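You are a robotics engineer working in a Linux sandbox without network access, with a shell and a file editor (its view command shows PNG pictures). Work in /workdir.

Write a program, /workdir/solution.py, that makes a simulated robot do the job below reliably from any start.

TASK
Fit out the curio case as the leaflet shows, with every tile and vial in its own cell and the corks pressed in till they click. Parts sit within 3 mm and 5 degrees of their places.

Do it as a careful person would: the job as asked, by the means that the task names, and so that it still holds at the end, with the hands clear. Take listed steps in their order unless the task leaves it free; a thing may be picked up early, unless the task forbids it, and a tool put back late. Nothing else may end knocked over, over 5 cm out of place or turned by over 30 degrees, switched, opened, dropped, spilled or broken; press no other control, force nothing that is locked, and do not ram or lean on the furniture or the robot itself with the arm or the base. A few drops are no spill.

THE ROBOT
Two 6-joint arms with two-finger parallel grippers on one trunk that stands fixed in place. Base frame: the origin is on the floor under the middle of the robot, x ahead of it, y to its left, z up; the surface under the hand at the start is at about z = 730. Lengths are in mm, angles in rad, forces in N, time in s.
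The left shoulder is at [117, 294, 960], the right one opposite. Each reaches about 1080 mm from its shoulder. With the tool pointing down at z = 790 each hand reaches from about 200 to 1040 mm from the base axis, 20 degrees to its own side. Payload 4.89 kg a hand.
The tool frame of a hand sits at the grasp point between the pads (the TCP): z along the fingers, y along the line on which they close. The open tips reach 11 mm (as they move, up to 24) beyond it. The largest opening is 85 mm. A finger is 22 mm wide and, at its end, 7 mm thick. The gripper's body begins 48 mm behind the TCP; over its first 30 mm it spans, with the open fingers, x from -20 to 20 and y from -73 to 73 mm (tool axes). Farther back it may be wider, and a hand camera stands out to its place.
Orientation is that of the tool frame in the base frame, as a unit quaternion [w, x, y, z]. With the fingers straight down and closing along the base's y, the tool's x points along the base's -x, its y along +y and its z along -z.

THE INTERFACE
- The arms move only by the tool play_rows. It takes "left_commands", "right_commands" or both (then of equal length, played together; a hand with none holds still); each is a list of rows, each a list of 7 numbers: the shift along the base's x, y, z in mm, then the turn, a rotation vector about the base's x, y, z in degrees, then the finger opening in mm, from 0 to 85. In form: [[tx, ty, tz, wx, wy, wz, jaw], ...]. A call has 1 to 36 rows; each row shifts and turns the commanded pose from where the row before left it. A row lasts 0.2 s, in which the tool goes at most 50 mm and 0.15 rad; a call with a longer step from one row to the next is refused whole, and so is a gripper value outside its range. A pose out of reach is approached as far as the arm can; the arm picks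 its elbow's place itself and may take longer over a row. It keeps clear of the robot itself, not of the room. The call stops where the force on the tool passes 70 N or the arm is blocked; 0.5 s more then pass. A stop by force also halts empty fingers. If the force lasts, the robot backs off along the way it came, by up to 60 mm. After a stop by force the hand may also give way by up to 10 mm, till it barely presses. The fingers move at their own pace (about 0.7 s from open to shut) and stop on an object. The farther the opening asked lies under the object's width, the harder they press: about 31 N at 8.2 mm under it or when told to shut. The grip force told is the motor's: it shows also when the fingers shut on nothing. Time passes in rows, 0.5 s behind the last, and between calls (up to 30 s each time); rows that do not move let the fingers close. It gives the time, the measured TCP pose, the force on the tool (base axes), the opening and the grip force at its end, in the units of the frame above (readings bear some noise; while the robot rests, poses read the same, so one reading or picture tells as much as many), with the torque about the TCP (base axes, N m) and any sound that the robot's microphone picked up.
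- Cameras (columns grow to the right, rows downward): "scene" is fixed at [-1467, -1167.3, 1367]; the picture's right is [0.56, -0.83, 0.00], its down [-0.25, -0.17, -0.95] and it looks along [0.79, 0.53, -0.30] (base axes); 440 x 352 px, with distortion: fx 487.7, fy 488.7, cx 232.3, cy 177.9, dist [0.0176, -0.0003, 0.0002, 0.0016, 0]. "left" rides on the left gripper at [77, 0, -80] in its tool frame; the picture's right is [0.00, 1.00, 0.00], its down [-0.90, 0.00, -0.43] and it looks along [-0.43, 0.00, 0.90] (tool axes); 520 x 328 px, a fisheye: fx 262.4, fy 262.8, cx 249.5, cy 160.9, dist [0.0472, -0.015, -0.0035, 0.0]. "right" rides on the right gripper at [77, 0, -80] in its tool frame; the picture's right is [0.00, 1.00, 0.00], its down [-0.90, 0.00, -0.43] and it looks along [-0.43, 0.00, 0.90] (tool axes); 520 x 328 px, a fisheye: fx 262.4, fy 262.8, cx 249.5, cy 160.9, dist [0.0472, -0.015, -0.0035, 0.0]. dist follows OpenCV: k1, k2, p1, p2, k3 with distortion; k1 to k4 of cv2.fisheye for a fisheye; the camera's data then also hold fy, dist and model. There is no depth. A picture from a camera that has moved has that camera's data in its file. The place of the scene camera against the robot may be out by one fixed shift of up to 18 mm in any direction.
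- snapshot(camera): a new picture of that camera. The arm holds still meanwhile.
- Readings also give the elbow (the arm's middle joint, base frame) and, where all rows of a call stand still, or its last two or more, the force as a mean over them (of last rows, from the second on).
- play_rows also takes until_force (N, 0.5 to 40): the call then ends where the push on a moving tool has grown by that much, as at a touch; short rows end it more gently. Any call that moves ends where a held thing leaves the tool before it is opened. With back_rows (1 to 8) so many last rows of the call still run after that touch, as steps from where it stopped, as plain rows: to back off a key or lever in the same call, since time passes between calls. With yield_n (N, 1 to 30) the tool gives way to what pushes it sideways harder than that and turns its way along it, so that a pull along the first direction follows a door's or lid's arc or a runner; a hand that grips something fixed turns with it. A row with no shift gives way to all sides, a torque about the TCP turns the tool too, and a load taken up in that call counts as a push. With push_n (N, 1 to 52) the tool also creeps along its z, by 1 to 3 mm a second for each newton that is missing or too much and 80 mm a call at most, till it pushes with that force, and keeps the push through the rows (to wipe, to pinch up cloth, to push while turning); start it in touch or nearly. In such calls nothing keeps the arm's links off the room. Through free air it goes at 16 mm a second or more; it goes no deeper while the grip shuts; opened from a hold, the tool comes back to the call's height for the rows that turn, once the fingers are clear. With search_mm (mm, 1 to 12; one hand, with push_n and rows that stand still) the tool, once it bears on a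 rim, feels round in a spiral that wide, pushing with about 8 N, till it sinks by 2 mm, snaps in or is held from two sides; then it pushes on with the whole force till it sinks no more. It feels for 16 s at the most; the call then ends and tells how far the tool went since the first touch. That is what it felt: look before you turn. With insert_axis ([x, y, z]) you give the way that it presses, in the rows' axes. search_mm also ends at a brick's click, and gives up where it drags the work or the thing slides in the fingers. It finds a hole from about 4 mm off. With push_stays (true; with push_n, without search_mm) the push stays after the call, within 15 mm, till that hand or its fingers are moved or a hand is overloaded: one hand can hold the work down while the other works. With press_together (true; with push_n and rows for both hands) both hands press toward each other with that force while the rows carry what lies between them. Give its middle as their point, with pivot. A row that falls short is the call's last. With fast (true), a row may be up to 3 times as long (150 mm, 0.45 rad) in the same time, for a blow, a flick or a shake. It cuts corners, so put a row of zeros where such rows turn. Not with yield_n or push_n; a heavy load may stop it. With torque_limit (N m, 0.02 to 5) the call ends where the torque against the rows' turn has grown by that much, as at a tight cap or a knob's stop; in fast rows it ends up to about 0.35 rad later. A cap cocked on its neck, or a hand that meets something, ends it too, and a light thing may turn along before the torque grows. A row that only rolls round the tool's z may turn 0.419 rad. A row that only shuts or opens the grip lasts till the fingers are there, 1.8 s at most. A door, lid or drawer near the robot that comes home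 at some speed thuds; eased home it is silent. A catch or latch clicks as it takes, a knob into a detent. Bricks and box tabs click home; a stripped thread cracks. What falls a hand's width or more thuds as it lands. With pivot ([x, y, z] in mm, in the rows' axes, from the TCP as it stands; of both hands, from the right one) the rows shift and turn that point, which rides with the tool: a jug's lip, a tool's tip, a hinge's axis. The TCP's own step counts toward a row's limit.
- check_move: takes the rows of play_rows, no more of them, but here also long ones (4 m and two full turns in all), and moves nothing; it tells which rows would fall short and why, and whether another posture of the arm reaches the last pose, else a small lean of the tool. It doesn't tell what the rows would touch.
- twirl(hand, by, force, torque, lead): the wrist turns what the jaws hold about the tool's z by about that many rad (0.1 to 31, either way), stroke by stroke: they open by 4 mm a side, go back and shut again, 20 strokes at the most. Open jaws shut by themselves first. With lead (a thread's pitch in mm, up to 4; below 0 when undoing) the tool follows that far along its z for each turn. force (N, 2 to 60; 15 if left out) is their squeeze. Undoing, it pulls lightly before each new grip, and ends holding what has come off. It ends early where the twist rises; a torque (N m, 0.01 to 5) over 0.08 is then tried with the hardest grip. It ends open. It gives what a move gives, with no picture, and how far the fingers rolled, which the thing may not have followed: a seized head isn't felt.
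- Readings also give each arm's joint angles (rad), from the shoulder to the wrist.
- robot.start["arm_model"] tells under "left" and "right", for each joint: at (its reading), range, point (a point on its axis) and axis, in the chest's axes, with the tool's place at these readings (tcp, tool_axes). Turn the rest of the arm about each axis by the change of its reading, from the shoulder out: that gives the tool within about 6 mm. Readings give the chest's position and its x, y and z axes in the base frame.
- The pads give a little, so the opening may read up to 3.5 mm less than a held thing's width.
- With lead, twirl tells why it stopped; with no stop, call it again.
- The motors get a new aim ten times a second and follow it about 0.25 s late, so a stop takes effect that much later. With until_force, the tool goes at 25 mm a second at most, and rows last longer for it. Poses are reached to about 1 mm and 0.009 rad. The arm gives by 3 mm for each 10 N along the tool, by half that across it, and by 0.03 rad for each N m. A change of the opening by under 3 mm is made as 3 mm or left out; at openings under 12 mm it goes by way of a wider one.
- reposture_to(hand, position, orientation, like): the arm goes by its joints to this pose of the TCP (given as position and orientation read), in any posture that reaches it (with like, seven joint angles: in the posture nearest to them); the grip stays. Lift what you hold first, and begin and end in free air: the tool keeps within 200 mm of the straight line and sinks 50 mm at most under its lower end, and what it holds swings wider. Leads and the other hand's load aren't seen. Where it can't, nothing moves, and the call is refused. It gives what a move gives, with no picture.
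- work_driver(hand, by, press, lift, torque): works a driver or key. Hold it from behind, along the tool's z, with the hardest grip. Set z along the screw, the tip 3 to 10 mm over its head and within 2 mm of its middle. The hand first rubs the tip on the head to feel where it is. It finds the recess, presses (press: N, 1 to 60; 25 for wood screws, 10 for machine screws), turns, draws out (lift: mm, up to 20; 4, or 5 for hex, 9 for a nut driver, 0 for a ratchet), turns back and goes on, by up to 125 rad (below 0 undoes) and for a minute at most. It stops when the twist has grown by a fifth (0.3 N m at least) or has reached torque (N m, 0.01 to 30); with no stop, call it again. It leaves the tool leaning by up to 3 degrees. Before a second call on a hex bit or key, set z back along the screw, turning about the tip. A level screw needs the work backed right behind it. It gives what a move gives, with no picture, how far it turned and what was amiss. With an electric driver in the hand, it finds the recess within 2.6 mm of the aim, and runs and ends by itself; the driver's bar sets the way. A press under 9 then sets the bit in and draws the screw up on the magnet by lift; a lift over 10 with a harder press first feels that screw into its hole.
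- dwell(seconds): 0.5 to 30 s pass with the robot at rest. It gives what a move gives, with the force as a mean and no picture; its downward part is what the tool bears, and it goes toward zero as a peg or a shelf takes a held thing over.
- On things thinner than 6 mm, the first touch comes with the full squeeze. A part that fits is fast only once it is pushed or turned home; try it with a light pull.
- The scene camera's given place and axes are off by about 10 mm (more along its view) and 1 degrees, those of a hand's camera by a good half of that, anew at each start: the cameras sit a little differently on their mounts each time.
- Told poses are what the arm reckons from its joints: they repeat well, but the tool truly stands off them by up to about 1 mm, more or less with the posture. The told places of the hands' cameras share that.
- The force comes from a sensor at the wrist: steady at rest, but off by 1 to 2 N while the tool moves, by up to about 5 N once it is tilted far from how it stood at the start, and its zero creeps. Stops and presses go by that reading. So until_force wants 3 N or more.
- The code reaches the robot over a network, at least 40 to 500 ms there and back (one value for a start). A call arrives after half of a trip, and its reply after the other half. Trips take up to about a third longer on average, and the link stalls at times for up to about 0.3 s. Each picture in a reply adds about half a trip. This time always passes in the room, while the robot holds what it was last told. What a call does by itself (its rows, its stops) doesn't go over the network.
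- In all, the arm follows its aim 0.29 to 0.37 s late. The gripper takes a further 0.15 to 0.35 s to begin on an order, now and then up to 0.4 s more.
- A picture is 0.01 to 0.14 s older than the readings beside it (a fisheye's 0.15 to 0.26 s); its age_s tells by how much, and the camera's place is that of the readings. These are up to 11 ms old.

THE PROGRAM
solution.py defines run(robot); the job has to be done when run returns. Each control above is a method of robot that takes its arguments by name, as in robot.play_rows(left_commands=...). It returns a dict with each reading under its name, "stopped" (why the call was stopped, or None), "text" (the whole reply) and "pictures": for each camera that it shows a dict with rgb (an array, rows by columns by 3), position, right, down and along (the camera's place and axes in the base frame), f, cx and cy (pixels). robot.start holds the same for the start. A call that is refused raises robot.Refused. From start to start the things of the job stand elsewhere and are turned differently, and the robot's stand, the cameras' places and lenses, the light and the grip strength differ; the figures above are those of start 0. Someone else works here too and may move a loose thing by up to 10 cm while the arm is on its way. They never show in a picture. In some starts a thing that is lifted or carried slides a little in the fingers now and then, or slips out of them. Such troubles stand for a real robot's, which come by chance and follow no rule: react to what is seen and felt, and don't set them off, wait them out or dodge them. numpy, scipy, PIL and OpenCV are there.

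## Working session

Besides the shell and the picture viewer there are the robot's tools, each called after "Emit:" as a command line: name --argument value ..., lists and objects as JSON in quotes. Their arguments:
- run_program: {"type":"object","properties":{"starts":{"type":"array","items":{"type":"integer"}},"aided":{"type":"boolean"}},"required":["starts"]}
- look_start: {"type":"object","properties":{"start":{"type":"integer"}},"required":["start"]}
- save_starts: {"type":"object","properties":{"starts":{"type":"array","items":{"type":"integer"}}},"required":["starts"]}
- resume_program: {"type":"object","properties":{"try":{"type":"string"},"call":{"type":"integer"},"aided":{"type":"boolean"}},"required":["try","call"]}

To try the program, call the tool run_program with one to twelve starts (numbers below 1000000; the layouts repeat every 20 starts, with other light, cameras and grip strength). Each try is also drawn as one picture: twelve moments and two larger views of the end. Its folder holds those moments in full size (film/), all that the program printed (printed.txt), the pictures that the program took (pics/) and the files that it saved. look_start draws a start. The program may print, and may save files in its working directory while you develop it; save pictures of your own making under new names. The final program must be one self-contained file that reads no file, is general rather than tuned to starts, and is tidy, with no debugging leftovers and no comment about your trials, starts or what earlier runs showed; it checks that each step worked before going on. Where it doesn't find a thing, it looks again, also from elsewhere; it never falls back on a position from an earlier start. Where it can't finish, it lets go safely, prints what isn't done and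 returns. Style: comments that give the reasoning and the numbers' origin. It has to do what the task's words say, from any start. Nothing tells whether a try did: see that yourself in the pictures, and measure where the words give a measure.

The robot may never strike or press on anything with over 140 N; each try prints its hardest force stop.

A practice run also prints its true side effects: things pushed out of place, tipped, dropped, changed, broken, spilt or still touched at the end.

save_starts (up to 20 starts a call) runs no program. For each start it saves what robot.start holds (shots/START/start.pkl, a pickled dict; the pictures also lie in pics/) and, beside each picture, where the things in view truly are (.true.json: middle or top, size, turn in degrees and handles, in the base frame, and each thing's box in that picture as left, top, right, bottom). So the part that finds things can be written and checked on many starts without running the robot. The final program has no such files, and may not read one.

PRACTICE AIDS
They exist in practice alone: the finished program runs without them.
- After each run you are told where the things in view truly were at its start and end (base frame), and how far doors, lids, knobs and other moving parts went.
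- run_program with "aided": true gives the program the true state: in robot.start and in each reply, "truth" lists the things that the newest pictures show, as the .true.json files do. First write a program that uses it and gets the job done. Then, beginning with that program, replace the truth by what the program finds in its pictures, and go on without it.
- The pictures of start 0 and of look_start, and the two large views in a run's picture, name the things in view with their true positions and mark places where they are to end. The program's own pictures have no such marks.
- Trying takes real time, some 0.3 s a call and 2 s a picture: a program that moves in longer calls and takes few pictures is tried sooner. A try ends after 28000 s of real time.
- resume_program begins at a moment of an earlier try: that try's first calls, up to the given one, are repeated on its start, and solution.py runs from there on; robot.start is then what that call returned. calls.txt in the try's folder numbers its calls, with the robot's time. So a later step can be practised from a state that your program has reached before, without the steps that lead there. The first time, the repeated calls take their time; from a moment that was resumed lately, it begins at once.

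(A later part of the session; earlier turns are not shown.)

```bash
cd /workdir; cat src/a_head.py src/b_view.py src/c_hand.py
```

```text
"""Fit out the curio case as its leaflet shows."""
from contextlib import suppress
from itertools import permutations, product

import cv2
import numpy as np
from scipy.ndimage import gaussian_filter1d
from scipy.optimize import least_squares, linear_sum_assignment
from scipy.sparse import coo_matrix
from scipy.sparse.csgraph import dijkstra
from scipy.spatial.transform import Rotation

# ----------------------------------------------------------------------------------------------
# The kit, in mm, as measured on calibrated close pictures. The case's frame lies in the middle of
# its rim, x along its length, z up.
# ----------------------------------------------------------------------------------------------
PITCH = 50.0                       # from cell to cell: 46 of room and 4 of divider
CASE_OUT = (106.0, 81.0)           # half sizes of the rim, outside ...
CASE_IN = (98.0, 73.0)             # ... and inside
WALL = CASE_OUT[0] - CASE_IN[0]
FLOOR_Z, MAT_Z = -20.0, -24.0      # the case's floor and the mat it stands on
SOCKET_Z = -6.0                    # top of the white blocks that take the vials
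SOCKET_HALF, RING_R, HOLE_R = 21.8, 17.7, 12.4
CELLS = [(x, y) for y in (PITCH, 0.0, -PITCH) for x in PITCH * np.array([1.5, 0.5, -0.5, -1.5])]
LONG_HALF, SHORT_HALF = 101.0, 76.0
DIVIDER_T, DIVIDER_H = 4.0, 20.0
SLOT_GRIP = 3.0                    # how far a divider's end reaches into its slot
CHOCKS = (7.0, 8.0, 9.0)           # half sizes and height of the pairs that hold a waiting divider
TILE_HALF, TILE_H = 22.0, 14.0
VIAL_R, VIAL_H = 12.0, 52.0
PIGMENT_R, PIGMENT_H, LABEL_FOOT = 10.8, 36.0, 17.0
CORK_R, CORK_H, CORK_HEAD = 8.7, 18.0, 10.0
WOOD_TINT, CORK_TINT = np.array([0.30, 0.0, -0.30]), np.array([0.34, 0.02, -0.36])
DARK_TINT = np.array([0.17, -0.02, -0.15])     # the cut edges of dividers and tiles
MAT_T = 10.6                       # how far the table lies below the mat
PLAN_SCALE = 0.445                 # of the leaflet's picture from above
TABLE_Z = 730.0                    # the task's rough figure; only where the first search starts
HOVER = 22.0                       # a held part is lowered by feel from this far above its place
UP = np.array([0.0, 0.0, 1.0])


class Trouble(Exception):
    """A step has not worked out."""


class Lost(Trouble):
    """A part is nowhere to be seen, so another try would be of no use."""


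# ----------------------------------------------------------------------------------------------
# Poses are 4 x 4 matrices; angles are in degrees.
# ----------------------------------------------------------------------------------------------
def pose(position=(0, 0, 0), rotation=None):
    out = np.eye(4)
    out[:3, 3] = position
    if rotation is not None:
        out[:3, :3] = rotation
    return out


def turn(*rotvec):
    return Rotation.from_rotvec(rotvec, degrees=True).as_matrix()


def rotvec_of(rotation):
    return Rotation.from_matrix(rotation).as_rotvec(degrees=True)


def flat_pose(x, y, z, yaw):
    return pose((x, y, z), turn(0, 0, yaw))


def nudge(six):
    """The pose of three shifts and a rotation vector."""
    return pose(six[:3], turn(*six[3:]))


def moved(frame, shift):
    """The frame shifted along the base's axes."""
    return pose(frame[:3, 3] + shift, frame[:3, :3])


def carry(frame, points):
    return np.asarray(points, float) @ frame[:3, :3].T + frame[:3, 3]


def local(frame, points):
    return (np.asarray(points, float) - frame[:3, 3]) @ frame[:3, :3]


def bearing(vector):
    return np.degrees(np.arctan2(vector[1], vector[0]))


def wrap(angle, period=360.0):
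    return (angle + period / 2) % period - period / 2


def heading(yaw):
    return turn(0, 0, yaw)[:, 0]


def tilt_of(axis):
    return np.degrees(np.arccos(np.clip(axis[2], -1, 1)))


def tool_axes(yaw, lean=0.0):
    """Fingers down, the camera looking toward yaw; lean swings the fingers that way too."""
    return turn(0, 0, yaw) @ turn(0, -lean, 0) @ np.diag([-1.0, 1.0, -1.0])


def tip_length(gap):
    """How far the fingertips reach beyond the TCP: they swing on 57 mm links, 24 shut, 11 open."""
    return np.sqrt(57.15 ** 2 - (gap / 2 - 5) ** 2) - 32.6


def box_corners(xs, ys, zs):
    return np.array([(x, y, z) for x in xs for y in ys for z in zs], float)


# ----------------------------------------------------------------------------------------------
# Pictures
# ----------------------------------------------------------------------------------------------
class View:
    """A hand camera's fisheye picture with the pose that it was taken from."""

    def __init__(self, picture, tool, gap, mount_error):
        self.rgb = np.asarray(picture["rgb"], np.float32)
        self.focal = np.array([picture["f"], picture.get("fy", picture["f"])])
        self.centre = np.array([picture["cx"], picture["cy"]])
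        self.dist = np.asarray(picture.get("dist", np.zeros(4)))[:4]
        u, _, vt = np.linalg.svd(np.stack([picture[k] for k in ("right", "down", "along")], 1))
        self.told = pose(picture["position"], u @ vt)
        self.tool, self.gap = tool, gap
        self.correct(mount_error)

    def correct(self, mount_error):
        self.camera = self.told @ mount_error
        self.eye = self.camera[:3, 3]
        self.clear = self.clear_pixels()

    def stretch(self, angle):
        return 1 + sum(k * angle ** (2 * i + 2) for i, k in enumerate(self.dist))

    def project(self, points, camera=None):
        camera = self.camera if camera is None else camera
        seen = local(camera, points)
        off_axis = np.maximum(np.hypot(seen[..., 0], seen[..., 1]), 1e-9)
        # Beyond 1.3 rad, outside the picture, the lens polynomial would fold back.
        angle = np.arctan2(off_axis, seen[..., 2])
        scale = angle * self.stretch(np.minimum(angle, 1.3)) / off_axis
        return seen[..., :2] * scale[..., None] * self.focal + self.centre

    def rays(self, pixels):
        """Unit rays in the camera's own axes."""
        flat = (np.asarray(pixels, float) - self.centre) / self.focal
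        radius = np.maximum(np.linalg.norm(flat, axis=-1), 1e-9)
        angle = radius
        for _ in range(6):
            angle = radius / self.stretch(angle)
        return np.concatenate([flat * (np.sin(angle) / radius)[..., None],
                               np.cos(angle)[..., None]], -1)

    def clear_pixels(self):
        """Where the picture shows the room: not the gripper, not the lens's black corners."""
        height, width = self.rgb.shape[:2]
        mask = np.zeros((height, width), np.uint8)
        cv2.circle(mask, tuple(int(c) for c in self.centre), int(1.08 * self.focal[0]), 1, -1)
        inner, tip = self.gap / 2, tip_length(self.gap)
        finger = np.vstack([box_corners((-12, 12), (inner - 0.5, inner + 8), (tip + 1,)),
                            box_corners((-12, 12), (inner - 0.5, inner + 15), (tip - 10, tip - 42))])
        links = np.vstack([box_corners((-15, 15), (inner - 0.5, inner + 22), (tip - 40,)),
                           box_corners((-20, 20), (inner, inner + 33), (tip - 50,)),
                           box_corners((-20, 20), (min(inner, 10), 64), (-60,))])
        body = box_corners((-38, 38), (-45, 45), (-62, -70))
        for part in (finger, finger * (1, -1, 1), links, links * (1, -1, 1), body):
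            # The middles of all edges go in too, since the lens bends straight lines.
            outline = self.project(carry(self.tool, (part[:, None] + part[None]).reshape(-1, 3) / 2))
            cv2.fillConvexPoly(mask, cv2.convexHull(np.round(outline).astype(np.int32)), 0)
        mask[:2], mask[-2:], mask[:, :2], mask[:, -2:] = 0, 0, 0, 0
        return mask

    def sample(self, pixels):
        """Colours at a two-dimensional array of pixels, and which of them are clear."""
        pixels = np.ascontiguousarray(pixels, np.float32)
        return (np.maximum(cv2.remap(self.rgb, pixels, None, cv2.INTER_CUBIC), 0),
                cv2.remap(self.clear, pixels, None, cv2.INTER_NEAREST) > 0)

    def colours(self, points):
        """The colours of those points that can be seen."""
        colours, clear = self.sample(self.project(points)[None])
        return colours[clear]


class TopView:
    """A picture redrawn true to scale on a frame's x-y plane: columns along x, rows along y."""

    def __init__(self, view, frame, half_x, half_y, step=1.0):
        self.frame, self.step = frame, step
        self.x, self.y = np.meshgrid(np.arange(-half_x, half_x + step / 2, step),
                                     np.arange(-half_y, half_y + step / 2, step))
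        self.points = carry(frame, np.stack([self.x, self.y, 0 * self.x], -1))
        self.rgb, self.clear = view.sample(view.project(self.points))

    def mean(self, image, shape, size):
        """At each place, the image's mean over shape(x, y), which reaches size mm from there."""
        ticks = np.arange(-np.ceil(size / self.step), np.ceil(size / self.step) + 1) * self.step
        kernel = shape(*np.meshgrid(ticks, ticks)).astype(np.float32)
        return cv2.filter2D(image.astype(np.float32), -1, kernel / kernel.sum())

    def ring_mean(self, image, inner, outer):
        return self.mean(image, lambda x, y: (np.hypot(x, y) >= inner) & (np.hypot(x, y) <= outer),
                         outer)

    def against_ground(self):
        """Each place's brightness over that of the ground round it, and how unlike the ground it
        is, from 0 to 1. The ground is the median over 130 mm, wider than any part with its shadow."""
        filled = np.where(self.clear[..., None], self.rgb, np.median(self.rgb[self.clear], axis=0))
        ground = cv2.medianBlur(np.clip(filled, 0, 255).astype(np.uint8), int(65 / self.step) * 2 + 1)
        ratio = (brightness(self.rgb) + 4) / (brightness(ground) + 4)
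        unlike = np.maximum(distance(tint(self.rgb), tint(ground + 0.0)) / 0.25, np.abs(np.log(ratio)) / 0.6)
        return ratio, np.minimum(unlike, 1.0)

    def peaks(self, score, least, apart, most):
        """Row and column of the score's highest peaks."""
        score, found = score.copy(), []
        while len(found) < most and score.max() > least:
            at = np.unravel_index(score.argmax(), score.shape)
            found.append(at)
            score[np.hypot(self.x - self.x[at], self.y - self.y[at]) < apart] = -np.inf
        return found


def brightness(rgb):
    return rgb.mean(-1)


def tint(rgb):
    """A colour without its brightness, so that shade and exposure drop out."""
    return (rgb + 4) / (brightness(rgb)[..., None] + 4) - 1


def shade_free(rgb):
    """A colour as four numbers, in which shade counts for little."""
    return np.concatenate([tint(rgb), 0.4 * np.log(brightness(rgb) + 4)[..., None]], -1)


def distance(a, b):
    return np.linalg.norm(a - b, axis=-1)


# ----------------------------------------------------------------------------------------------
# Outlines, and fitting them to the edges in pictures. An outline is an array (n, 2, 3): points on
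# a thing's edges, each with the edge's direction, running anticlockwise round the face it bounds.
# ----------------------------------------------------------------------------------------------
def line(start, end, spacing=2.5):
    start, end = np.array(start, float), np.array(end, float)
    length = distance(start, end)
    count = max(2, int(length / spacing))
    points = start + (np.arange(count)[:, None] + 0.5) / count * (end - start)
    return np.stack([points, np.tile((end - start) / length, (count, 1))], 1)


def rectangle(half_x, half_y, centre=(0, 0, 0), spacing=2.5, corner=2.0):
    """Its four sides, short of the corners, which blur rounds off."""
    x, y, a, b = half_x, half_y, half_x - corner, half_y - corner
    sides = [((x, -b), (x, b)), ((a, y), (-a, y)), ((-x, b), (-x, -b)), ((-a, -y), (a, -y))]
    return np.vstack([line(np.r_[p, 0] + centre, np.r_[q, 0] + centre, spacing) for p, q in sides])


def circle(radius, centre=(0, 0, 0), count=40):
    angle = np.arange(count) * 2 * np.pi / count
    cos, sin = np.cos(angle), np.sin(angle)
    return np.stack([radius * np.stack([cos, sin, 0 * cos], 1) + centre,
                     np.stack([-sin, cos, 0 * cos], 1)], 1)


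def box_outline(eye, half_x, half_y, height):
    """A box seen from the eye, above it: its top's far edges, its top's near edges, and the edges
    that end the side faces in view."""
    corners = np.array([(half_x, -half_y), (half_x, half_y), (-half_x, half_y), (-half_x, -half_y)])
    shows = [eye[0] > half_x, eye[1] > half_y, eye[0] < -half_x, eye[1] < -half_y]
    far, near, sides = ([np.zeros((0, 2, 3))] for _ in range(3))
    for i in range(4):
        start, end = np.r_[corners[i], 0], np.r_[corners[(i + 1) % 4], 0]
        length = distance(start, end)
        inset = (end - start) / length
        foot = line(start + inset, end - inset, min(2.0, length / 12))
        (near if shows[i] else far).append(foot + [height * UP, 0 * UP])
        if shows[i]:
            sides.append(foot)
        if shows[i] != shows[i - 1]:
            ends = (start + (height - 1) * UP, start + UP)
            sides.append(line(*(ends if shows[i] else ends[::-1])))
    return np.vstack(far), np.vstack(near), np.vstack(sides)


def cylinder_outline(eye, radius, low, high, top_radius=None):
    """An upright cylinder's silhouette as seen from above, from the eye."""
    toward = bearing(eye)
    spread = np.degrees(np.arccos(radius / max(np.hypot(*eye[:2]), radius)))
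    top, foot = circle(top_radius or radius, (0, 0, high)), circle(radius, (0, 0, low))
    near = np.abs(wrap(bearing(foot[:, 0].T) - toward)) < spread
    lines = [top[~near], foot[near]]
    if spread > 45:
        down, up = radius * heading(toward - spread), radius * heading(toward + spread)
        lines += [line(down + high * UP, down + low * UP), line(up + low * UP, up + high * UP)]
    return np.vstack(lines)


def place(frame, outline):
    return np.stack([carry(frame, outline[:, 0]), outline[:, 1] @ frame[:3, :3].T], 1)


class Edges:
    """The edges that a picture shows within reach (mm) of an outline.

    Colours are read across the outline, from inside to outside, and the steepest step is the edge.
    If inside(colours) tells how much a colour is like the thing's own, only its fall counts.
    """

    def __init__(self, view, outline, reach, inside=None, least=3.0):
        points, along = outline[:, 0], outline[:, 1]
        sight = points - view.eye
        self.depth = np.linalg.norm(sight, axis=1)
        across = np.cross(sight, along)
        across /= np.linalg.norm(across, axis=1, keepdims=True)
        # Steps of a quarter pixel; two more pixels on each side feed the smoothing.
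        step = np.median(self.depth) / view.focal[0] / 4
        count = int(reach / step) + 8
        offsets = np.arange(-count, count + 1) * step
        colours, clear = view.sample(view.project(points[:, None] + offsets[:, None] * across[:, None]))
        if inside is None:
            slope = np.linalg.norm(gaussian_filter1d(colours, 2.0, axis=1, order=1), axis=2)
        else:
            slope = -gaussian_filter1d(inside(colours), 2.0, axis=1, order=1)
        # Only true peaks count, and of two alike the nearer one.
        peak = (slope >= np.roll(slope, 1, 1)) & (slope > np.roll(slope, -1, 1))
        merit = slope * peak * (np.abs(offsets) <= reach) * (1 - 0.4 * (offsets / reach) ** 2)
        rows, best = np.arange(len(points)), np.clip(merit.argmax(1), 1, 2 * count - 1)
        before, top, after = (slope[rows, best + k] for k in (-1, 0, 1))
        shift = 0.5 * (before - after) / np.minimum(before - 2 * top + after, -1e-6)
        self.view, self.outline, self.seen = view, outline, clear.all(1)
        self.across, self.slope, self.step = across, slope * clear, step
        self.found = self.seen & (merit[rows, best] * 4 > least)
        edge = points + (offsets[best] + np.clip(shift, -1, 1) * step)[:, None] * across
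        rays = local(view.camera, edge)
        self.rays = rays / np.linalg.norm(rays, axis=1, keepdims=True)

    def votes(self, shifts):
        """How much edge lies under the outline for each of many ways to shift its points."""
        index = np.round((shifts * self.across).sum(-1) / self.step).astype(int) + self.slope.shape[1] // 2
        strength = np.sqrt(np.maximum(self.slope, 0))
        return strength[np.arange(len(strength)), np.clip(index, 0, strength.shape[1] - 1)].sum(-1)

    def misses(self, outline, camera=None):
        """By how many mm the rays to the found edges pass the outline as it now lies."""
        camera = self.view.camera if camera is None else camera
        outline = outline[self.found]
        across = np.cross(outline[:, 0] - camera[:3, 3], outline[:, 1])
        across /= np.linalg.norm(across, axis=1, keepdims=True)
        return ((self.rays[self.found] @ camera[:3, :3].T) * across).sum(1) * self.depth[self.found]


def slide_outline(view, frame, outlines, reach, swing):
    """Try all shifts within reach, and turns within swing, in the frame's plane; keep the best.
    This does not get caught on the wrong one of two parallel edges, as a fit may."""
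    ticks = np.linspace(-1, 1, 17)
    tries = box_corners(reach * ticks, reach * ticks, np.unique(swing * ticks[::2]))
    votes = np.zeros(len(tries))
    for outline, inside in outlines(view, frame):
        if len(outline):
            round_z = np.radians(np.cross(UP, outline[:, 0]))
            shifts = tries[:, None] * (1, 1, 0) + tries[:, None, 2:] * round_z
            edges = Edges(view, place(frame, outline), 1.5 * reach, inside)
            votes += edges.votes(shifts @ frame[:3, :3].T)
    x, y, yaw = tries[votes.argmax()]
    return frame @ flat_pose(x, y, 0, yaw)


def fit_outline(views, frame, outlines, freedom, reaches, shift=None):
    """Move a frame till its outlines lie on the pictures' edges.

    outlines(view, frame) lists (outline in the frame, inside or None). freedom holds the spread
    expected of each of the six shifts and turns, 0 for none; shift(frame, six) applies them.
    Gives the frame and the share of the visible outline that lies on an edge.
    """
    shift = shift or (lambda base, six: base @ nudge(six))
    freedom = np.array(freedom, float)
    free, start, six, share = freedom > 0, frame, np.zeros(6), 0.0
    for reach in reaches:
        sets = [(outline, Edges(view, place(frame, outline), reach, inside))
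                for view in views for outline, inside in outlines(view, frame) if len(outline)]
        seen = sum(edges.seen.sum() for _, edges in sets)
        if sum(edges.found.sum() for _, edges in sets) < 12:
            return frame, 0.0

        def misses(values):
            six[free] = values
            now = shift(start, six)
            return np.concatenate([edges.misses(place(now, outline)) for outline, edges in sets]
                                  + [0.3 * values / freedom[free]])

        fit = least_squares(misses, six[free], loss="cauchy", f_scale=max(0.25, reach / 8))
        pixel = 4 * sets[0][1].step
        share = (np.abs(misses(fit.x)[:-free.sum()]) < max(0.6, 0.8 * pixel)).sum() / max(seen, 25)
        frame = shift(start, six)
    return frame, share


# ----------------------------------------------------------------------------------------------
# The arm
# ----------------------------------------------------------------------------------------------
class Hand:
    """One arm with its gripper, force sensor and camera."""

    def __init__(self, robot, side):
        self.robot, self.side, self.heard = robot, side, ""
        self.read(robot.start)
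        self.aim = self.tool.copy()           # the commanded pose, as well as it is known
        self.jaw = min(85.0, self.gap)
        self.mount_error = np.eye(4)
        self.first_view = self.view_of(robot.start)
        self.mount = np.linalg.inv(self.tool) @ self.first_view.told
        model = robot.start["arm_model"][side]
        chest = pose(robot.start["chest position"], np.array(robot.start["chest axes"]).T)
        self.joint_points = carry(chest, model["point"])
        self.joint_axes = np.array(model["axis"]) @ chest[:3, :3].T
        self.joint_zero, self.joint_range = np.array(model["at"]), np.array(model["range"])
        self.model_tool = chest @ pose(model["tcp"], np.array(model["tool_axes"]).T)

    def read(self, reply):
        w, x, y, z = reply[self.side + "_orientation"]
        self.tool = pose(reply[self.side + "_position"], Rotation.from_quat([x, y, z, w]).as_matrix())
        self.at = self.tool[:3, 3]
        self.gap = reply[self.side + "_finger_gap"]
        self.joints = np.array(reply[self.side + "_joint angles"])
        self.force = np.array(reply.get(self.side + "_mean force", reply[self.side + "_ft_force"]))
        self.moment = np.array(reply[self.side + "_moment"])
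        self.heard += reply.get("heard") or ""
        self.reply = reply

    def view_of(self, reply):
        return View(reply["pictures"][self.side], self.tool, self.gap, self.mount_error)

    def look(self):
        return self.view_of(self.robot.snapshot(camera=self.side))

    # -- reach ---------------------------------------------------------------------------------
    def forward(self, joints):
        """The tool's pose at these joint angles, and how each joint would move it."""
        link, axes, points = np.eye(4), [], []
        for point, axis, angle in zip(self.joint_points, self.joint_axes, joints - self.joint_zero):
            axes.append(link[:3, :3] @ axis)
            points.append(carry(link, point))
            rotation = cv2.Rodrigues(axis * angle)[0]
            link = link @ pose(point - rotation @ point, rotation)
        tool = link @ self.model_tool
        return tool, np.hstack([np.cross(axes, tool[:3, 3] - np.array(points)),
                                200 * np.array(axes)]).T

    def posture(self, target):
        """The joint angles for a pose, or None if it can't be reached with room to spare."""
        # Start as the arm stood at first, swung round to the target and with the wrist unwound.
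        joints = self.joint_zero.copy()
        swing = np.radians(wrap(bearing(target[:3, 3] - self.joint_points[0])
                                - bearing(self.model_tool[:3, 3] - self.joint_points[0])))
        joints[0] += swing * self.joint_axes[0, 2]
        yaw = np.radians(bearing(target[:3, 1]) - bearing(self.model_tool[:3, 1]))
        joints[6] = wrap(joints[6] + (yaw - swing) * self.joint_axes[6, 2], 2 * np.pi)
        for _ in range(25):
            tool, slopes = self.forward(joints)
            error = np.r_[target[:3, 3] - tool[:3, 3],
                          200 * cv2.Rodrigues(target[:3, :3] @ tool[:3, :3].T)[0].ravel()]
            if np.abs(error).max() < 0.5:
                low, high = self.joint_range.T
                room = np.minimum(joints - low, high - joints)[high > low]
                # An elbow nearly straight leaves no reach for corrections.
                return joints if room.min() > 0.12 and joints[3] > 0.35 else None
            step = slopes.T @ np.linalg.solve(slopes @ slopes.T + 100 * np.eye(6), error)
            joints += step * min(1.0, 0.4 / np.abs(step).max())
        return None

    def reaches(self, *targets):
        return all(self.posture(target) is not None for target in targets)

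    # -- moves ---------------------------------------------------------------------------------
    def play(self, steps, **options):
        """Play steps (shift and turn) with the jaw as it is set; gives why they stopped, or None."""
        for first in range(0, len(steps), 36):
            part = np.array(steps[first:first + 36], float)
            rows = [[*map(float, step), float(self.jaw)] for step in part]
            self.read(self.robot.play_rows(**{self.side + "_commands": rows}, **options))
            if self.reply["stopped"] or "push_n" in options:
                self.aim = self.tool.copy()
                if "left the tool" in (self.reply["stopped"] or ""):
                    raise Trouble("it slipped out of the fingers")
                return self.reply["stopped"]
            for step in part:
                self.aim = pose(self.aim[:3, 3] + step[:3], turn(*step[3:]) @ self.aim[:3, :3])
        return None

    def steps_to(self, target, start=None, speed=30.0):
        """Straight steps of at most speed mm and 7 degrees (a row allows 50 and 8.6)."""
        start = self.aim if start is None else start
        whole = np.r_[target[:3, 3] - start[:3, 3], rotvec_of(target[:3, :3] @ start[:3, :3].T)]
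        count = int(np.ceil(max(np.linalg.norm(whole[:3]) / speed, np.linalg.norm(whole[3:]) / 7, 1)))
        return [whole / count] * count

    def go(self, *targets, speed=30.0):
        """Through free air along these poses, then at rest long enough for a sharp picture."""
        for way in (targets, targets[-1:]):
            stopped = self.trace(list(way), speed)
            if stopped:
                raise Trouble(f"the arm {stopped}")
            error = self.error(way[-1])
            if np.abs(error[:3]).max() < 3 and np.abs(error[3:]).max() < 2:
                # Readings scatter round the commanded pose, so they slowly put its bookkeeping right.
                self.aim = pose(self.aim[:3, 3] - 0.3 * error[:3], turn(*(-0.3 * error[3:])) @ self.aim[:3, :3])
                return
            # After a push the commanded pose lay deeper than was known; in free air that shows.
            self.aim = self.tool.copy()
        raise Trouble("the arm fell short of its goal")

    def trace(self, poses, speed=30.0, **options):
        """Along these poses, with at least a row to each; gives why it stopped, or None."""
        steps = [step for start, end in zip([self.aim] + poses, poses) for step in self.steps_to(end, start, speed)]
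        return self.play(steps + [np.zeros(6)] * 2, **options)

    def touch(self, target, force):
        """Slowly toward a pose, till the push has grown by that force; gives whether it has."""
        return bool(self.play(self.steps_to(target, speed=3.0), until_force=force))

    def above(self, target, height):
        """A pose raised to at least a height, and drawn in if it would else be out of reach there."""
        raised = moved(target, max(0.0, height - target[2, 3]) * UP)
        drawn_in = (moved(raised, -back * heading(outward(self, target[:3, 3]))) for back in range(0, 120, 20))
        return next((nearer for nearer in drawn_in if self.reaches(nearer)), raised)

    def rise(self, height):
        if self.aim[2, 3] < height - 2:
            self.go(self.above(self.aim, height))

    def error(self, target):
        return np.r_[target[:3, 3] - self.at, rotvec_of(target[:3, :3] @ self.tool[:3, :3].T)]

    def swing_to(self, target, via=(), speed=30.0):
        """Go to a pose by way of these points, turning as the joints would on their direct way,
        which keeps the wrist within its range."""
        goal = self.posture(target)
        if goal is None:
            raise Trouble("a pose is out of reach")
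        points = np.vstack([self.aim[:3, 3], *via, target[:3, 3]])
        along = np.r_[0, np.cumsum(distance(points[1:], points[:-1]) + 1e-6)]
        count = int(max(along[-1] / speed, np.degrees(np.abs(goal - self.joints).max()) / 5)) + 1
        way = [pose([np.interp(share * along[-1], along, column) for column in points.T],
                    self.forward(self.joints + share * (goal - self.joints))[0][:3, :3])
               for share in np.arange(1, count) / count]
        if len(via) and not self.reaches(*way[::3]):
            return self.swing_to(target, (), speed)
        self.go(*way, target)

    def travel(self, target, clear_z):
        """Up to the height clear_z if below it, over to the target, and down to it."""
        self.rise(clear_z)
        self.swing_to(self.above(target, clear_z))
        if target[2, 3] < clear_z:
            self.go(target)

    def set_jaw(self, opening):
        # The fingers start up to 0.75 s late and need 0.7 s for their whole way.
        self.jaw = float(np.clip(opening, 0, 85))
        self.play([np.zeros(6)] * 7)

    def looking_at(self, point, range_, yaw, lean):
        """The tool's pose that has the point in the middle of the picture, range_ mm away."""
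        axes = tool_axes(yaw, lean)
        return pose(point - axes @ (self.mount[:3, 3] + range_ * self.mount[:3, 2]), axes)

    def hull(self, gap):
        """Points on fingers, links, body, camera and wrist, in the tool's frame."""
        def block(*spans):
            return box_corners(*(np.linspace(*span, 5) for span in spans))

        tip = tip_length(gap)
        side = np.vstack([block((-11, 11), (gap / 2, gap / 2 + 7), (tip, tip - 40)),
                          block((-20, 20), (0, gap / 2 + 33), (tip - 50, -78))])
        return np.vstack([side, side * (1, -1, 1), block((-40, 40), (-45, 45), (-62, -150)),
                          block((57, 100), (-25, 25), (-65, -110)), block((-55, 55), (-55, 55), (-150, -280))])
```

```bash
cd /workdir; cat src/d_case.py src/e_parts.py
```

```text
# ----------------------------------------------------------------------------------------------
# The case, which also serves to calibrate the hand camera
# ----------------------------------------------------------------------------------------------
def find_rings(view, frame, half, step):
    """Sockets on a plane: a coloured ring round a darker hole, on white. Gives (score, place)s."""
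    top = TopView(view, frame, half, half, step)
    white = top.ring_mean(top.rgb, RING_R + 1.5, SOCKET_HALF)
    ring = top.ring_mean(top.rgb, HOLE_R + 1, RING_R - 1)
    hole = top.ring_mean(top.rgb, 0, HOLE_R - 1.5)
    # The same colour all the way round tells a ring from a patchwork of other things.
    spread = top.ring_mean((tint(top.rgb) ** 2).sum(-1), HOLE_R + 1, RING_R - 1) \
        - (top.ring_mean(tint(top.rgb), HOLE_R + 1, RING_R - 1) ** 2).sum(-1)
    colourful = np.minimum(distance(tint(ring), tint(white)), distance(tint(ring), tint(hole)))
    darker = 1 - brightness(hole) / np.maximum(white.min(-1), 10)
    score = np.clip(colourful - np.sqrt(np.abs(spread)), 0, 0.6) * np.clip(darker, 0, 1)
    score *= top.ring_mean(top.clear, 0, RING_R) > 0.97
    return [(score[at], top.points[at]) for at in top.peaks(score, 0.04, 30, 3)]


def case_outline(sockets):
    rim = np.vstack([rectangle(*CASE_OUT, spacing=4), rectangle(*CASE_IN, spacing=4)])
    # Leave out the rim's inner edge where the slots break it, halfway between the cells.
    x, y = rim[:, 0, 0], rim[:, 0, 1]
    lengthwise = np.abs(rim[:, 1, 0]) > 0.5
    parts = [rim[np.abs(wrap(np.where(lengthwise, x, y + PITCH / 2), PITCH)) > 5]]
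    for cell in sockets:
        centre = (*cell, SOCKET_Z)
        parts += [circle(RING_R, centre), circle(HOLE_R, centre),
                  rectangle(SOCKET_HALF, SOCKET_HALF, centre, spacing=4)]
    return np.vstack(parts)


def match_case(view, rings):
    """The case's pose and the sockets' cells that best explain three rings and the rim."""
    seen = rings[:, :2] @ (1, 1j)
    best = (0.0, None, None)
    for sockets in permutations(CELLS, 3):
        # Cells 6 to 11 would give the same case turned by 180 degrees.
        if sockets[0] not in CELLS[:6]:
            continue
        # As complex numbers, a turn and a scale are one factor. The scale tells how far along
        # their rays the rings really lie.
        cells = np.array(sockets) @ (1, 1j)
        factor, offset = np.polyfit(cells, seen, 1)
        if abs(abs(factor) - 1) > 0.2 or np.abs(factor * cells + offset - seen).max() > 6:
            continue
        middle = view.eye + (np.array([offset.real, offset.imag, rings[0, 2]]) - view.eye) / abs(factor)
        frame = flat_pose(*(middle - SOCKET_Z * UP), np.angle(factor, deg=True))
        frame, share = fit_outline([view], frame, lambda *_: [(case_outline(sockets), None)],
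                                   (8, 8, 20, 1, 1, 5), (5, 3, 2))
        best = max(best, (share, frame, sockets), key=lambda found: found[0])
    return best


def calibrate(views, case, sockets, height_known):
    """Solve for the camera's error on its mount and the case's pose, from views all round it."""
    def unpack(values):
        return nudge(values[:6]), case @ flat_pose(*values[6:8], 0 if height_known else values[8], values[9])

    def solve(misses, values, scale):
        # The task puts the mount within about 6 mm and 0.6 degrees; that is a weak prior.
        return least_squares(lambda v: np.r_[misses(v), 0.2 * v[:6] / (6, 6, 6, 0.6, 0.6, 0.6)],
                             values, loss="cauchy", f_scale=scale).x

    # First from the rings' middles, which are found even when the camera is 15 mm out.
    centres = np.array([(*cell, SOCKET_Z) for cell in sockets])
    sightings = [(view, centre, view.project(found[0][1]))
                 for view in views for centre in centres
                 for found in [find_rings(view, case @ pose(centre), 42, 0.7)]
                 if found and distance(found[0][1], carry(case, centre)) < 22]
    if len(sightings) < 2 * len(views):
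        raise Trouble("the case is not where it seemed to be")

    def ring_misses(values):
        mount_error, frame = unpack(values)
        return np.concatenate([view.project(carry(frame, centre), view.told @ mount_error) - pixel
                               for view, centre, pixel in sightings])

    values = solve(ring_misses, np.zeros(10), 1.5)
    outline = case_outline(sockets)
    for reach in (2.5, 1.5):
        for view in views:
            view.correct(unpack(values)[0])
        sets = [Edges(view, place(unpack(values)[1], outline), reach, least=8) for view in views]

        def edge_misses(values):
            mount_error, frame = unpack(values)
            placed = place(frame, outline)
            return np.concatenate([edges.misses(placed, edges.view.told @ mount_error) for edges in sets])

        values = solve(edge_misses, values, 0.3)
    if np.median(np.abs(edge_misses(values))) > 0.4:
        raise Trouble("the pictures of the case do not agree")
    for view in views:
        view.correct(unpack(values)[0])
    return unpack(values)


def spot_rings(view):
    """The likeliest sockets in a picture from afar, at whatever height they fit best."""
    best = []
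    for z in TABLE_Z + 30 + np.array([0, -30, 30, -70, 70]):
        below = view.eye + view.camera[:3, 2] * (z - view.eye[2]) / min(view.camera[2, 2], -0.5)
        rings = find_rings(view, flat_pose(*below[:2], z, 0), 480, 2.0)
        best = max(best, rings, key=lambda found: sum(score for score, _ in found))
    return best


def outward(hand, point):
    """The bearing from the arm's foot to a point."""
    return bearing(point - hand.joint_points[0])


def look_from_afar(hand, point, height):
    """Look at a point from as steeply above as the arm can, keeping the hand at that height."""
    for lean in (-15, 0, 15, 30):
        target = hand.looking_at(point, 380, outward(hand, point), lean)
        target[2, 3] = max(target[2, 3], height)
        if hand.reaches(target):
            hand.travel(target, target[2, 3])
            return hand.look()
    return None


def find_case(hands):
    """Gives the hand that is to do the job, the case's rough pose and the sockets' cells."""
    hints = sorted((ring for hand in hands for ring in spot_rings(hand.first_view)),
                   key=lambda ring: -ring[0])
    places = [point for _, point in hints[:3]]
    # If the first pictures give no lead, the whole half circle before the robot is scanned.
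    places += [750 * heading(yaw) + (TABLE_Z + 30) * UP for yaw in (0, -30, 30, -60, 60, -90, 90)]
    height = min(hand.at[2] for hand in hands)
    for point in places:
        for _ in range(3):
            hand, other = sorted(hands, key=lambda h: distance(h.joint_points[0], point))
            park(other)
            view = look_from_afar(hand, point, height)
            rings = np.array([centre for _, centre in spot_rings(view)] if view else [])
            if len(rings) == 3:
                share, case, sockets = match_case(view, rings)
                if share > 0.5:
                    hand, other = sorted(hands, key=lambda h: distance(h.joint_points[0], case[:3, 3]))
                    park(other)
                    return hand, flat_pose(*case[:3, 3], bearing(case[:3, 0])), sockets
            if not len(rings):
                break
            point = rings[0]
    raise Trouble("the case was not found")


def park(hand):
    """High up before its own shoulder, the idle hand is out of the other's way."""
    spot = hand.joint_points[0] + (380, 0, 0)
    spot[2] = max(hand.at[2], TABLE_Z + 350)
    if distance(hand.at, spot) > 60:
        hand.travel(pose(spot, tool_axes(0)), spot[2])


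def facing(hand, case):
    """The bearing across the case that leads away from the arm."""
    away = outward(hand, case[:3, 3])
    return away + wrap(bearing(case[:3, 1]) - away, 180)


def measure_case(hand, case, sockets):
    """Calibrate on near and far views, from both ends and one side, upright and leaning."""
    views = []
    for yaw, lean, range_ in ((90, -25, 250), (90, 0, 165), (0, 15, 230), (0, -25, 240),
                              (0, -8, 165), (-90, 0, 165), (-90, -25, 250)):
        for yaw in facing(hand, case) + yaw * np.array([1.0, 0.7, 0.4]):
            target = hand.looking_at(case[:3, 3], range_, yaw, lean)
            if hand.reaches(target):
                hand.travel(target, case[2, 3] + 100)
                views.append(hand.look())
                break
    if len(views) < 4:
        raise Trouble("the case is too far away to be seen from all sides")
    hand.mount_error, case = calibrate(views, case, sockets, False)
    # From above, a higher case and a lower camera look much alike. A touch on the rim tells which.
    yaw = facing(hand, case)
    rim = pose(case[:3, 3] - (CASE_OUT[1] - 4) * heading(yaw) + tip_length(0) * UP, tool_axes(yaw))
    hand.jaw = 0.0
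    hand.travel(moved(rim, 15 * UP), case[2, 3] + 100)
    if hand.touch(moved(rim, -8 * UP), 4) and abs(hand.at[2] - rim[2, 3]) < 5:
        hand.mount_error, case = calibrate(views, moved(case, (hand.at[2] - rim[2, 3]) * UP), sockets, True)
    return case, views


# ----------------------------------------------------------------------------------------------
# The parts. A part's frame lies in the middle of its foot, z up.
# ----------------------------------------------------------------------------------------------
TILE_FACE = rectangle(18, 18)[:, 0]              # where a tile shows its own colour ...
KNOB_FACE = circle(5, count=16)[:, 0]            # ... and where that of its knob


OWN, PALE, DARK, OUTSIDE, MARK = range(5)        # what a point of a part's shape should show


class Grip:
    """A way to hold a part: the tool's pose in the part's frame, the least and most that the jaws
    then read, and what it gives away against the best way."""

    def __init__(self, tool, widths, cost):
        self.tool, self.widths, self.cost = tool, widths, cost
        self.opening = widths[1] + 12


class Part:
    """A loose thing: how to know it, how to hold it, and its seat in the case's frame."""

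    swing = 0                          # how far a first estimate of it may be turned; 0 if round
    period = 30                        # a turn after which it is the same again
    short_by = 0.0                     # how far above its seat it is let go
    marks = tips = np.zeros((0, 3))    # points that tell its top from its foot; points that hardly show
    paint = mark_paint = None          # its colour and that of its marks, the mat's brightness being 100
    steady = 10                        # let go with no more tilt than this, it comes to stand upright
    sure_score = 0.46                  # other things do not look as much like it as this

    def __init__(self, name, seat):
        self.name, self.seat = name, seat
        self.frame = None                     # where it was last seen
        self.home = None                      # where it stood at first
        self.fallen = False                   # whether it may now lie anyhow
        self.pressed = False                  # whether it has been tried where it fell in its seat
        self.done = False

    def grips(self):
        return self.grips_at(self.grip_z, self.overhang, self.widths)

    def grips_at(self, height, overhang, widths, cost=0):
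        """Grips with the tool's axis leaning against the part's and meeting it at a height, which
        the fingertips pass by overhang. Leaning by more than 0, the camera is uppermost."""
        tip = tip_length(np.mean(widths))
        return [Grip(pose(height * UP, tool_axes(yaw, -lean)) @ pose((share * overhang - tip) * UP),
                     widths, cost + 100 * (1 - share) + 30 * (lean < 0))
                for lean in (0, 20, 30, 45, 60, 90, 120, 135, 160, -30, -45, -60, -90, -120, -135)
                for yaw in range(0, 360, self.period) for share in (1, 0.5)]

    def seats(self, case):
        return [case @ self.seat @ flat_pose(0, 0, 0, spin) for spin in range(0, 360, self.period)]

    def seat_taken(self, case):
        """The seat in which it lies, as far as a search can tell; or None."""
        for seat in self.seats(case):
            x, y, z = local(seat, self.middle_point()) - self.centre * UP
            turned = np.linalg.norm(rotvec_of(seat[:3, :3].T @ self.frame[:3, :3]))
            if max(abs(x), abs(y)) < 4.5 and -4 < z < 4 + self.short_by and turned < (12 if self.swing else 28):
                return seat
        return None

    def middle_point(self):
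        return carry(self.frame, self.centre * UP)

    def corners(self):
        return np.vstack([box_corners((-x, x), (-y, y), (0, z)) for x, y, z in self.blocks])

    def fit(self, view, frame):
        """The part's frame, if it stands upright near that one, and the share of its outline seen."""
        frame = slide_outline(view, frame, self.outlines, 8, self.swing)
        return fit_outline([view], frame, self.outlines, (6, 6, 0, 0, 0, self.swing), (2.5, 1.5))

    def sightings(self, view, bench):
        """The frames of all such parts that stand on the mat in a picture, the clearest first."""
        half = view.eye[2] - bench.ground          # out to 45 degrees from straight down
        top = TopView(view, flat_pose(*view.eye[:2], bench.ground + self.middle, 0), half, half, half / 220)
        outside = (np.abs(local(bench.case, top.points)[..., :2]) > np.add(CASE_OUT, 12)).any(-1)
        found = [self.fit(view, flat_pose(*point[:2], bench.ground, yaw))
                 for point, yaw in self.spot(top, top.clear & outside & bench.before_leaflet(top.points, 30))
                 if bench.vacant(point, self)]
        return [frame for frame, share in sorted(found, key=lambda f: -f[1]) if share > self.least_share]


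class Divider(Part):
    swing, period, middle, least_share = 2, 180, DIVIDER_H / 2, 0.6
    depth, short_by, centre = DIVIDER_H, 6.5, DIVIDER_H / 2
    paint, sure_score = 95 * (1 + WOOD_TINT), 0.5

    def __init__(self, name, seat, half):
        super().__init__(name, seat)
        self.half = half
        self.blocks = self.cores = [(half, DIVIDER_T / 2, DIVIDER_H)]
        self.prisms = [(rectangle(half, DIVIDER_T / 2, spacing=14, corner=0), 0, DIVIDER_H, (DARK, OWN, DARK))]
        # Long dividers are notched from above, short ones from below.
        self.marks = box_corners((-PITCH, 0, PITCH), (0,), (13, 17)) if half == LONG_HALF \
            else box_corners((-PITCH / 2, PITCH / 2), (0,), (3, 7))

    def grips(self):
        """By its faces, a little past half its height; or, if it lies flat, by its edges, which
        on the mat leaves the fingertips less than half its thickness to pass its middle."""
        ways = [(roll, (1.5, 6.0), past, cost) for roll in (0, 180) for past, cost in ((1, 0), (-2, 50))] \
            + [(roll, (16.5, 22.0), past, cost) for roll in (90, -90) for past, cost in ((6, 0), (1.8, 50))]
        return [Grip(pose((x, 0, self.centre), turn(roll, 0, 0) @ tool_axes(yaw))
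                     @ pose((past - tip_length(np.mean(widths))) * UP), widths, cost + 2 * abs(x))
                for roll, widths, past, cost in ways for yaw in (0, 180) for x in (0, 25, -25, 50, -50)]

    def outlines(self, view, frame):
        # Brown wood has less blue in it than anything it is seen against.
        far, _, sides = box_outline(local(frame, view.eye), self.half, DIVIDER_T / 2, DIVIDER_H)
        return [(np.vstack([far, sides]), lambda rgb: -rgb[..., 2])]

    def spot(self, top, free):
        """Dark brown streaks of the right length; from aside the ends look up to 16 mm longer."""
        wood = (distance(tint(top.rgb), WOOD_TINT) < 0.3) & (top.against_ground()[0] < 0.85) & free
        count, labels = cv2.connectedComponents(np.uint8(top.ring_mean(wood, 0, 4) > 0.15))
        # A long one that runs out of sight must not pass for a short one.
        cut_off = top.ring_mean(top.clear, 0, 5) < 0.99
        for label in set(range(1, count)) - set(labels[cut_off]):
            points = top.points[wood & (labels == label)]
            if len(points) > 100:
                axis = np.linalg.eigh(np.cov(points.T))[1][:, -1]
                along = (points - points.mean(0)) @ axis
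                if -8 < np.ptp(along) - 2 * self.half < 16:
                    yield points.mean(0) + axis * (along.max() + along.min()) / 2, bearing(axis)


class Tile(Part):
    swing, period, middle, least_share = 10, 90, TILE_H / 2, 0.45
    widths, grip_z, overhang, depth = (12.0, 33.0), TILE_H + 17, 9.0, -FLOOR_Z
    blocks = [(TILE_HALF, TILE_HALF, TILE_H), (14, 14, TILE_H + 32)]
    cores = [blocks[0], (6, 6, TILE_H + 16)]
    prisms = [(rectangle(TILE_HALF, TILE_HALF, spacing=8), 0, TILE_H, (DARK, DARK, OWN))]
    centre, tips = 10.0, circle(9, (0, 0, TILE_H + 19), 8)[:, 0]
    marks = circle(4, (0, 0, TILE_H + 15), 6)[:, 0]
    steady, looks, portrait = 35, None, None

    def grips(self):
        """By the knob; or, since the knob of a toppled tile is out of reach, by two sides."""
        return super().grips() + self.grips_at(TILE_H / 2, 8.0, (40.0, 46.0), 150)

    def outlines(self, view, frame):
        # The sides are black, darker than both the top and the ground.
        eye, face = local(frame, view.eye), self.top_colour(view, frame)
        if face is None:
            return []
        return [(outline[~self.behind_knob(eye, outline[:, 0])], inside) for outline, inside in
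                zip(box_outline(eye, TILE_HALF, TILE_HALF, TILE_H),
                    (lambda rgb: -100 * distance(shade_free(rgb), shade_free(face)),
                     brightness, lambda rgb: -brightness(rgb)))]

    def top_colour(self, view, frame):
        face = TILE_FACE + TILE_H * UP
        colours = view.colours(carry(frame, face[~self.behind_knob(local(frame, view.eye), face)]))
        return np.median(colours, axis=0) if len(colours) >= 8 else None

    @staticmethod
    def behind_knob(eye, points):
        """Which points the knob may hide; the knobs are up to 30 mm wide and 32 high."""
        hidden = np.zeros(len(points), bool)
        for z in TILE_H + np.arange(4, 33, 4):
            crossing = points + (eye - points) * ((z - points[:, 2]) / (eye[2] - points[:, 2]))[:, None]
            hidden |= np.hypot(crossing[:, 0], crossing[:, 1]) < 15
        return hidden

    def looks_in(self, view, frame):
        """The colours of face and knob, the ground beside the tile counting as 100; or None."""
        face = self.top_colour(view, frame)
        knob, ground = (view.colours(carry(frame, points))
                        for points in (KNOB_FACE + (TILE_H + 18) * UP, circle(40)[:, 0]))
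        if face is None or min(len(knob), len(ground)) < 8:
            return None
        return np.array([face, np.median(knob, axis=0)]) * 100 / np.median(brightness(ground))

    def likeness(self, view, half=18):
        top = TopView(view, self.frame @ pose(TILE_H * UP), half, half)
        return np.float32(shade_free(cv2.GaussianBlur(top.rgb, (0, 0), 1.0)))

    def as_portrayed(self, view):
        """Whether, seen from the same place as its portrait was, face and knob are where they were.
        An edge left on a wall would tilt it by 25 degrees and shift the knob by 10 mm or more."""
        match = cv2.matchTemplate(self.likeness(view, 28), self.portrait, cv2.TM_CCOEFF_NORMED)
        return match.max() > 0.35 and np.abs(np.subtract(np.unravel_index(match.argmax(), match.shape), 10)).max() <= 4

    def spot(self, top, free):
        """Patches of a tile's size that are unlike the ground, with ground round them."""
        _, unlike = top.against_ground()
        score = top.ring_mean(unlike, 12, TILE_HALF) - top.ring_mean(unlike, 36, 42)
        score *= (top.ring_mean(top.clear, 0, 32) > 0.98) & free
        # A square's edges repeat every 90 degrees, so four times their bearing adds up.
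        slope = cv2.Sobel(unlike, -1, 1, 0) + 1j * cv2.Sobel(unlike, -1, 0, 1)
        fourfold = np.abs(slope) * np.exp(4j * np.angle(slope))
        for at in top.peaks(score, 0.35, 40, 14):
            near = np.abs(np.hypot(top.x - top.x[at], top.y - top.y[at]) - 26) < 8
            yield top.points[at], np.angle(fourfold[near].sum(), deg=True) / 4


class Vial(Part):
    middle, least_share = (LABEL_FOOT + PIGMENT_H) / 2, 0.4
    widths, grip_z, overhang, depth = (20.0, 26.0), 33.0, 9.0, SOCKET_Z - FLOOR_Z
    blocks = [(VIAL_R, VIAL_R, VIAL_H)]
    cores = [(8, 8, VIAL_H)]
    prisms = [(circle(PIGMENT_R, count=16), 1.5, LABEL_FOOT, (PALE, PALE, None)),
              (circle(VIAL_R, count=16), LABEL_FOOT, PIGMENT_H, (None, OWN, PALE))]
    centre, tips = 19.0, np.vstack([circle(VIAL_R, count=8), circle(8, (0, 0, VIAL_H), 8)])[:, 0]

    def __init__(self, name, seat, colour):
        super().__init__(name, seat)
        self.colour, self.paint = colour, 100 * (1 + colour)

    def outlines(self, view, frame):
        # The glass hardly shows; the pigment's top and the label of the same colour do.
        hue = self.colour / np.linalg.norm(self.colour)
        return [(cylinder_outline(local(frame, view.eye), VIAL_R, LABEL_FOOT, PIGMENT_H, PIGMENT_R),
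                 lambda rgb: rgb @ hue)]

    def spot(self, top, free):
        return round_patches(top, alike(tint(top.rgb), self.colour) & free, VIAL_R)


class Cork(Part):
    middle, least_share = CORK_H - CORK_HEAD / 2, 0.7
    widths, grip_z, overhang, depth = (13.5, 19.5), middle, 3.5, CORK_H - CORK_HEAD
    paint, sure_score = 105 * (1 + CORK_TINT), 0.58
    blocks = [(CORK_R, CORK_R, CORK_H)]
    cores = [(6, 6, CORK_H)]
    prisms = [(circle(CORK_R, count=16), depth, CORK_H, (OWN, OWN, OWN)), (circle(6.2, count=12), 0, depth, (OWN, OWN, None))]
    centre, tips = 10.5, circle(5.5, count=8)[:, 0]

    def outlines(self, view, frame):
        return [(cylinder_outline(local(frame, view.eye), CORK_R, CORK_H - CORK_HEAD, CORK_H),
                 lambda rgb: rgb[..., 0] - rgb[..., 2])]

    def spot(self, top, free):
        return round_patches(top, alike(tint(top.rgb), CORK_TINT) & free, CORK_R)


def alike(tints, colour):
    """Which tints have a colour's hue and, though blur or glass may pale them, enough of it."""
    strength = tints @ colour / (colour @ colour)
    astray = distance(tints, strength[..., None] * colour) / np.linalg.norm(colour)
    return (strength > 0.4) & (astray < 0.3 * strength)


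def round_patches(top, mask, radius):
    score = top.ring_mean(mask, 0, radius - 1) - 2 * top.ring_mean(mask, radius + 5, radius + 10)
    score *= top.ring_mean(top.clear, 0, radius + 3) > 0.97
    return [(top.points[at], 0.0) for at in top.peaks(score, 0.55, 2 * radius, 8)]
```

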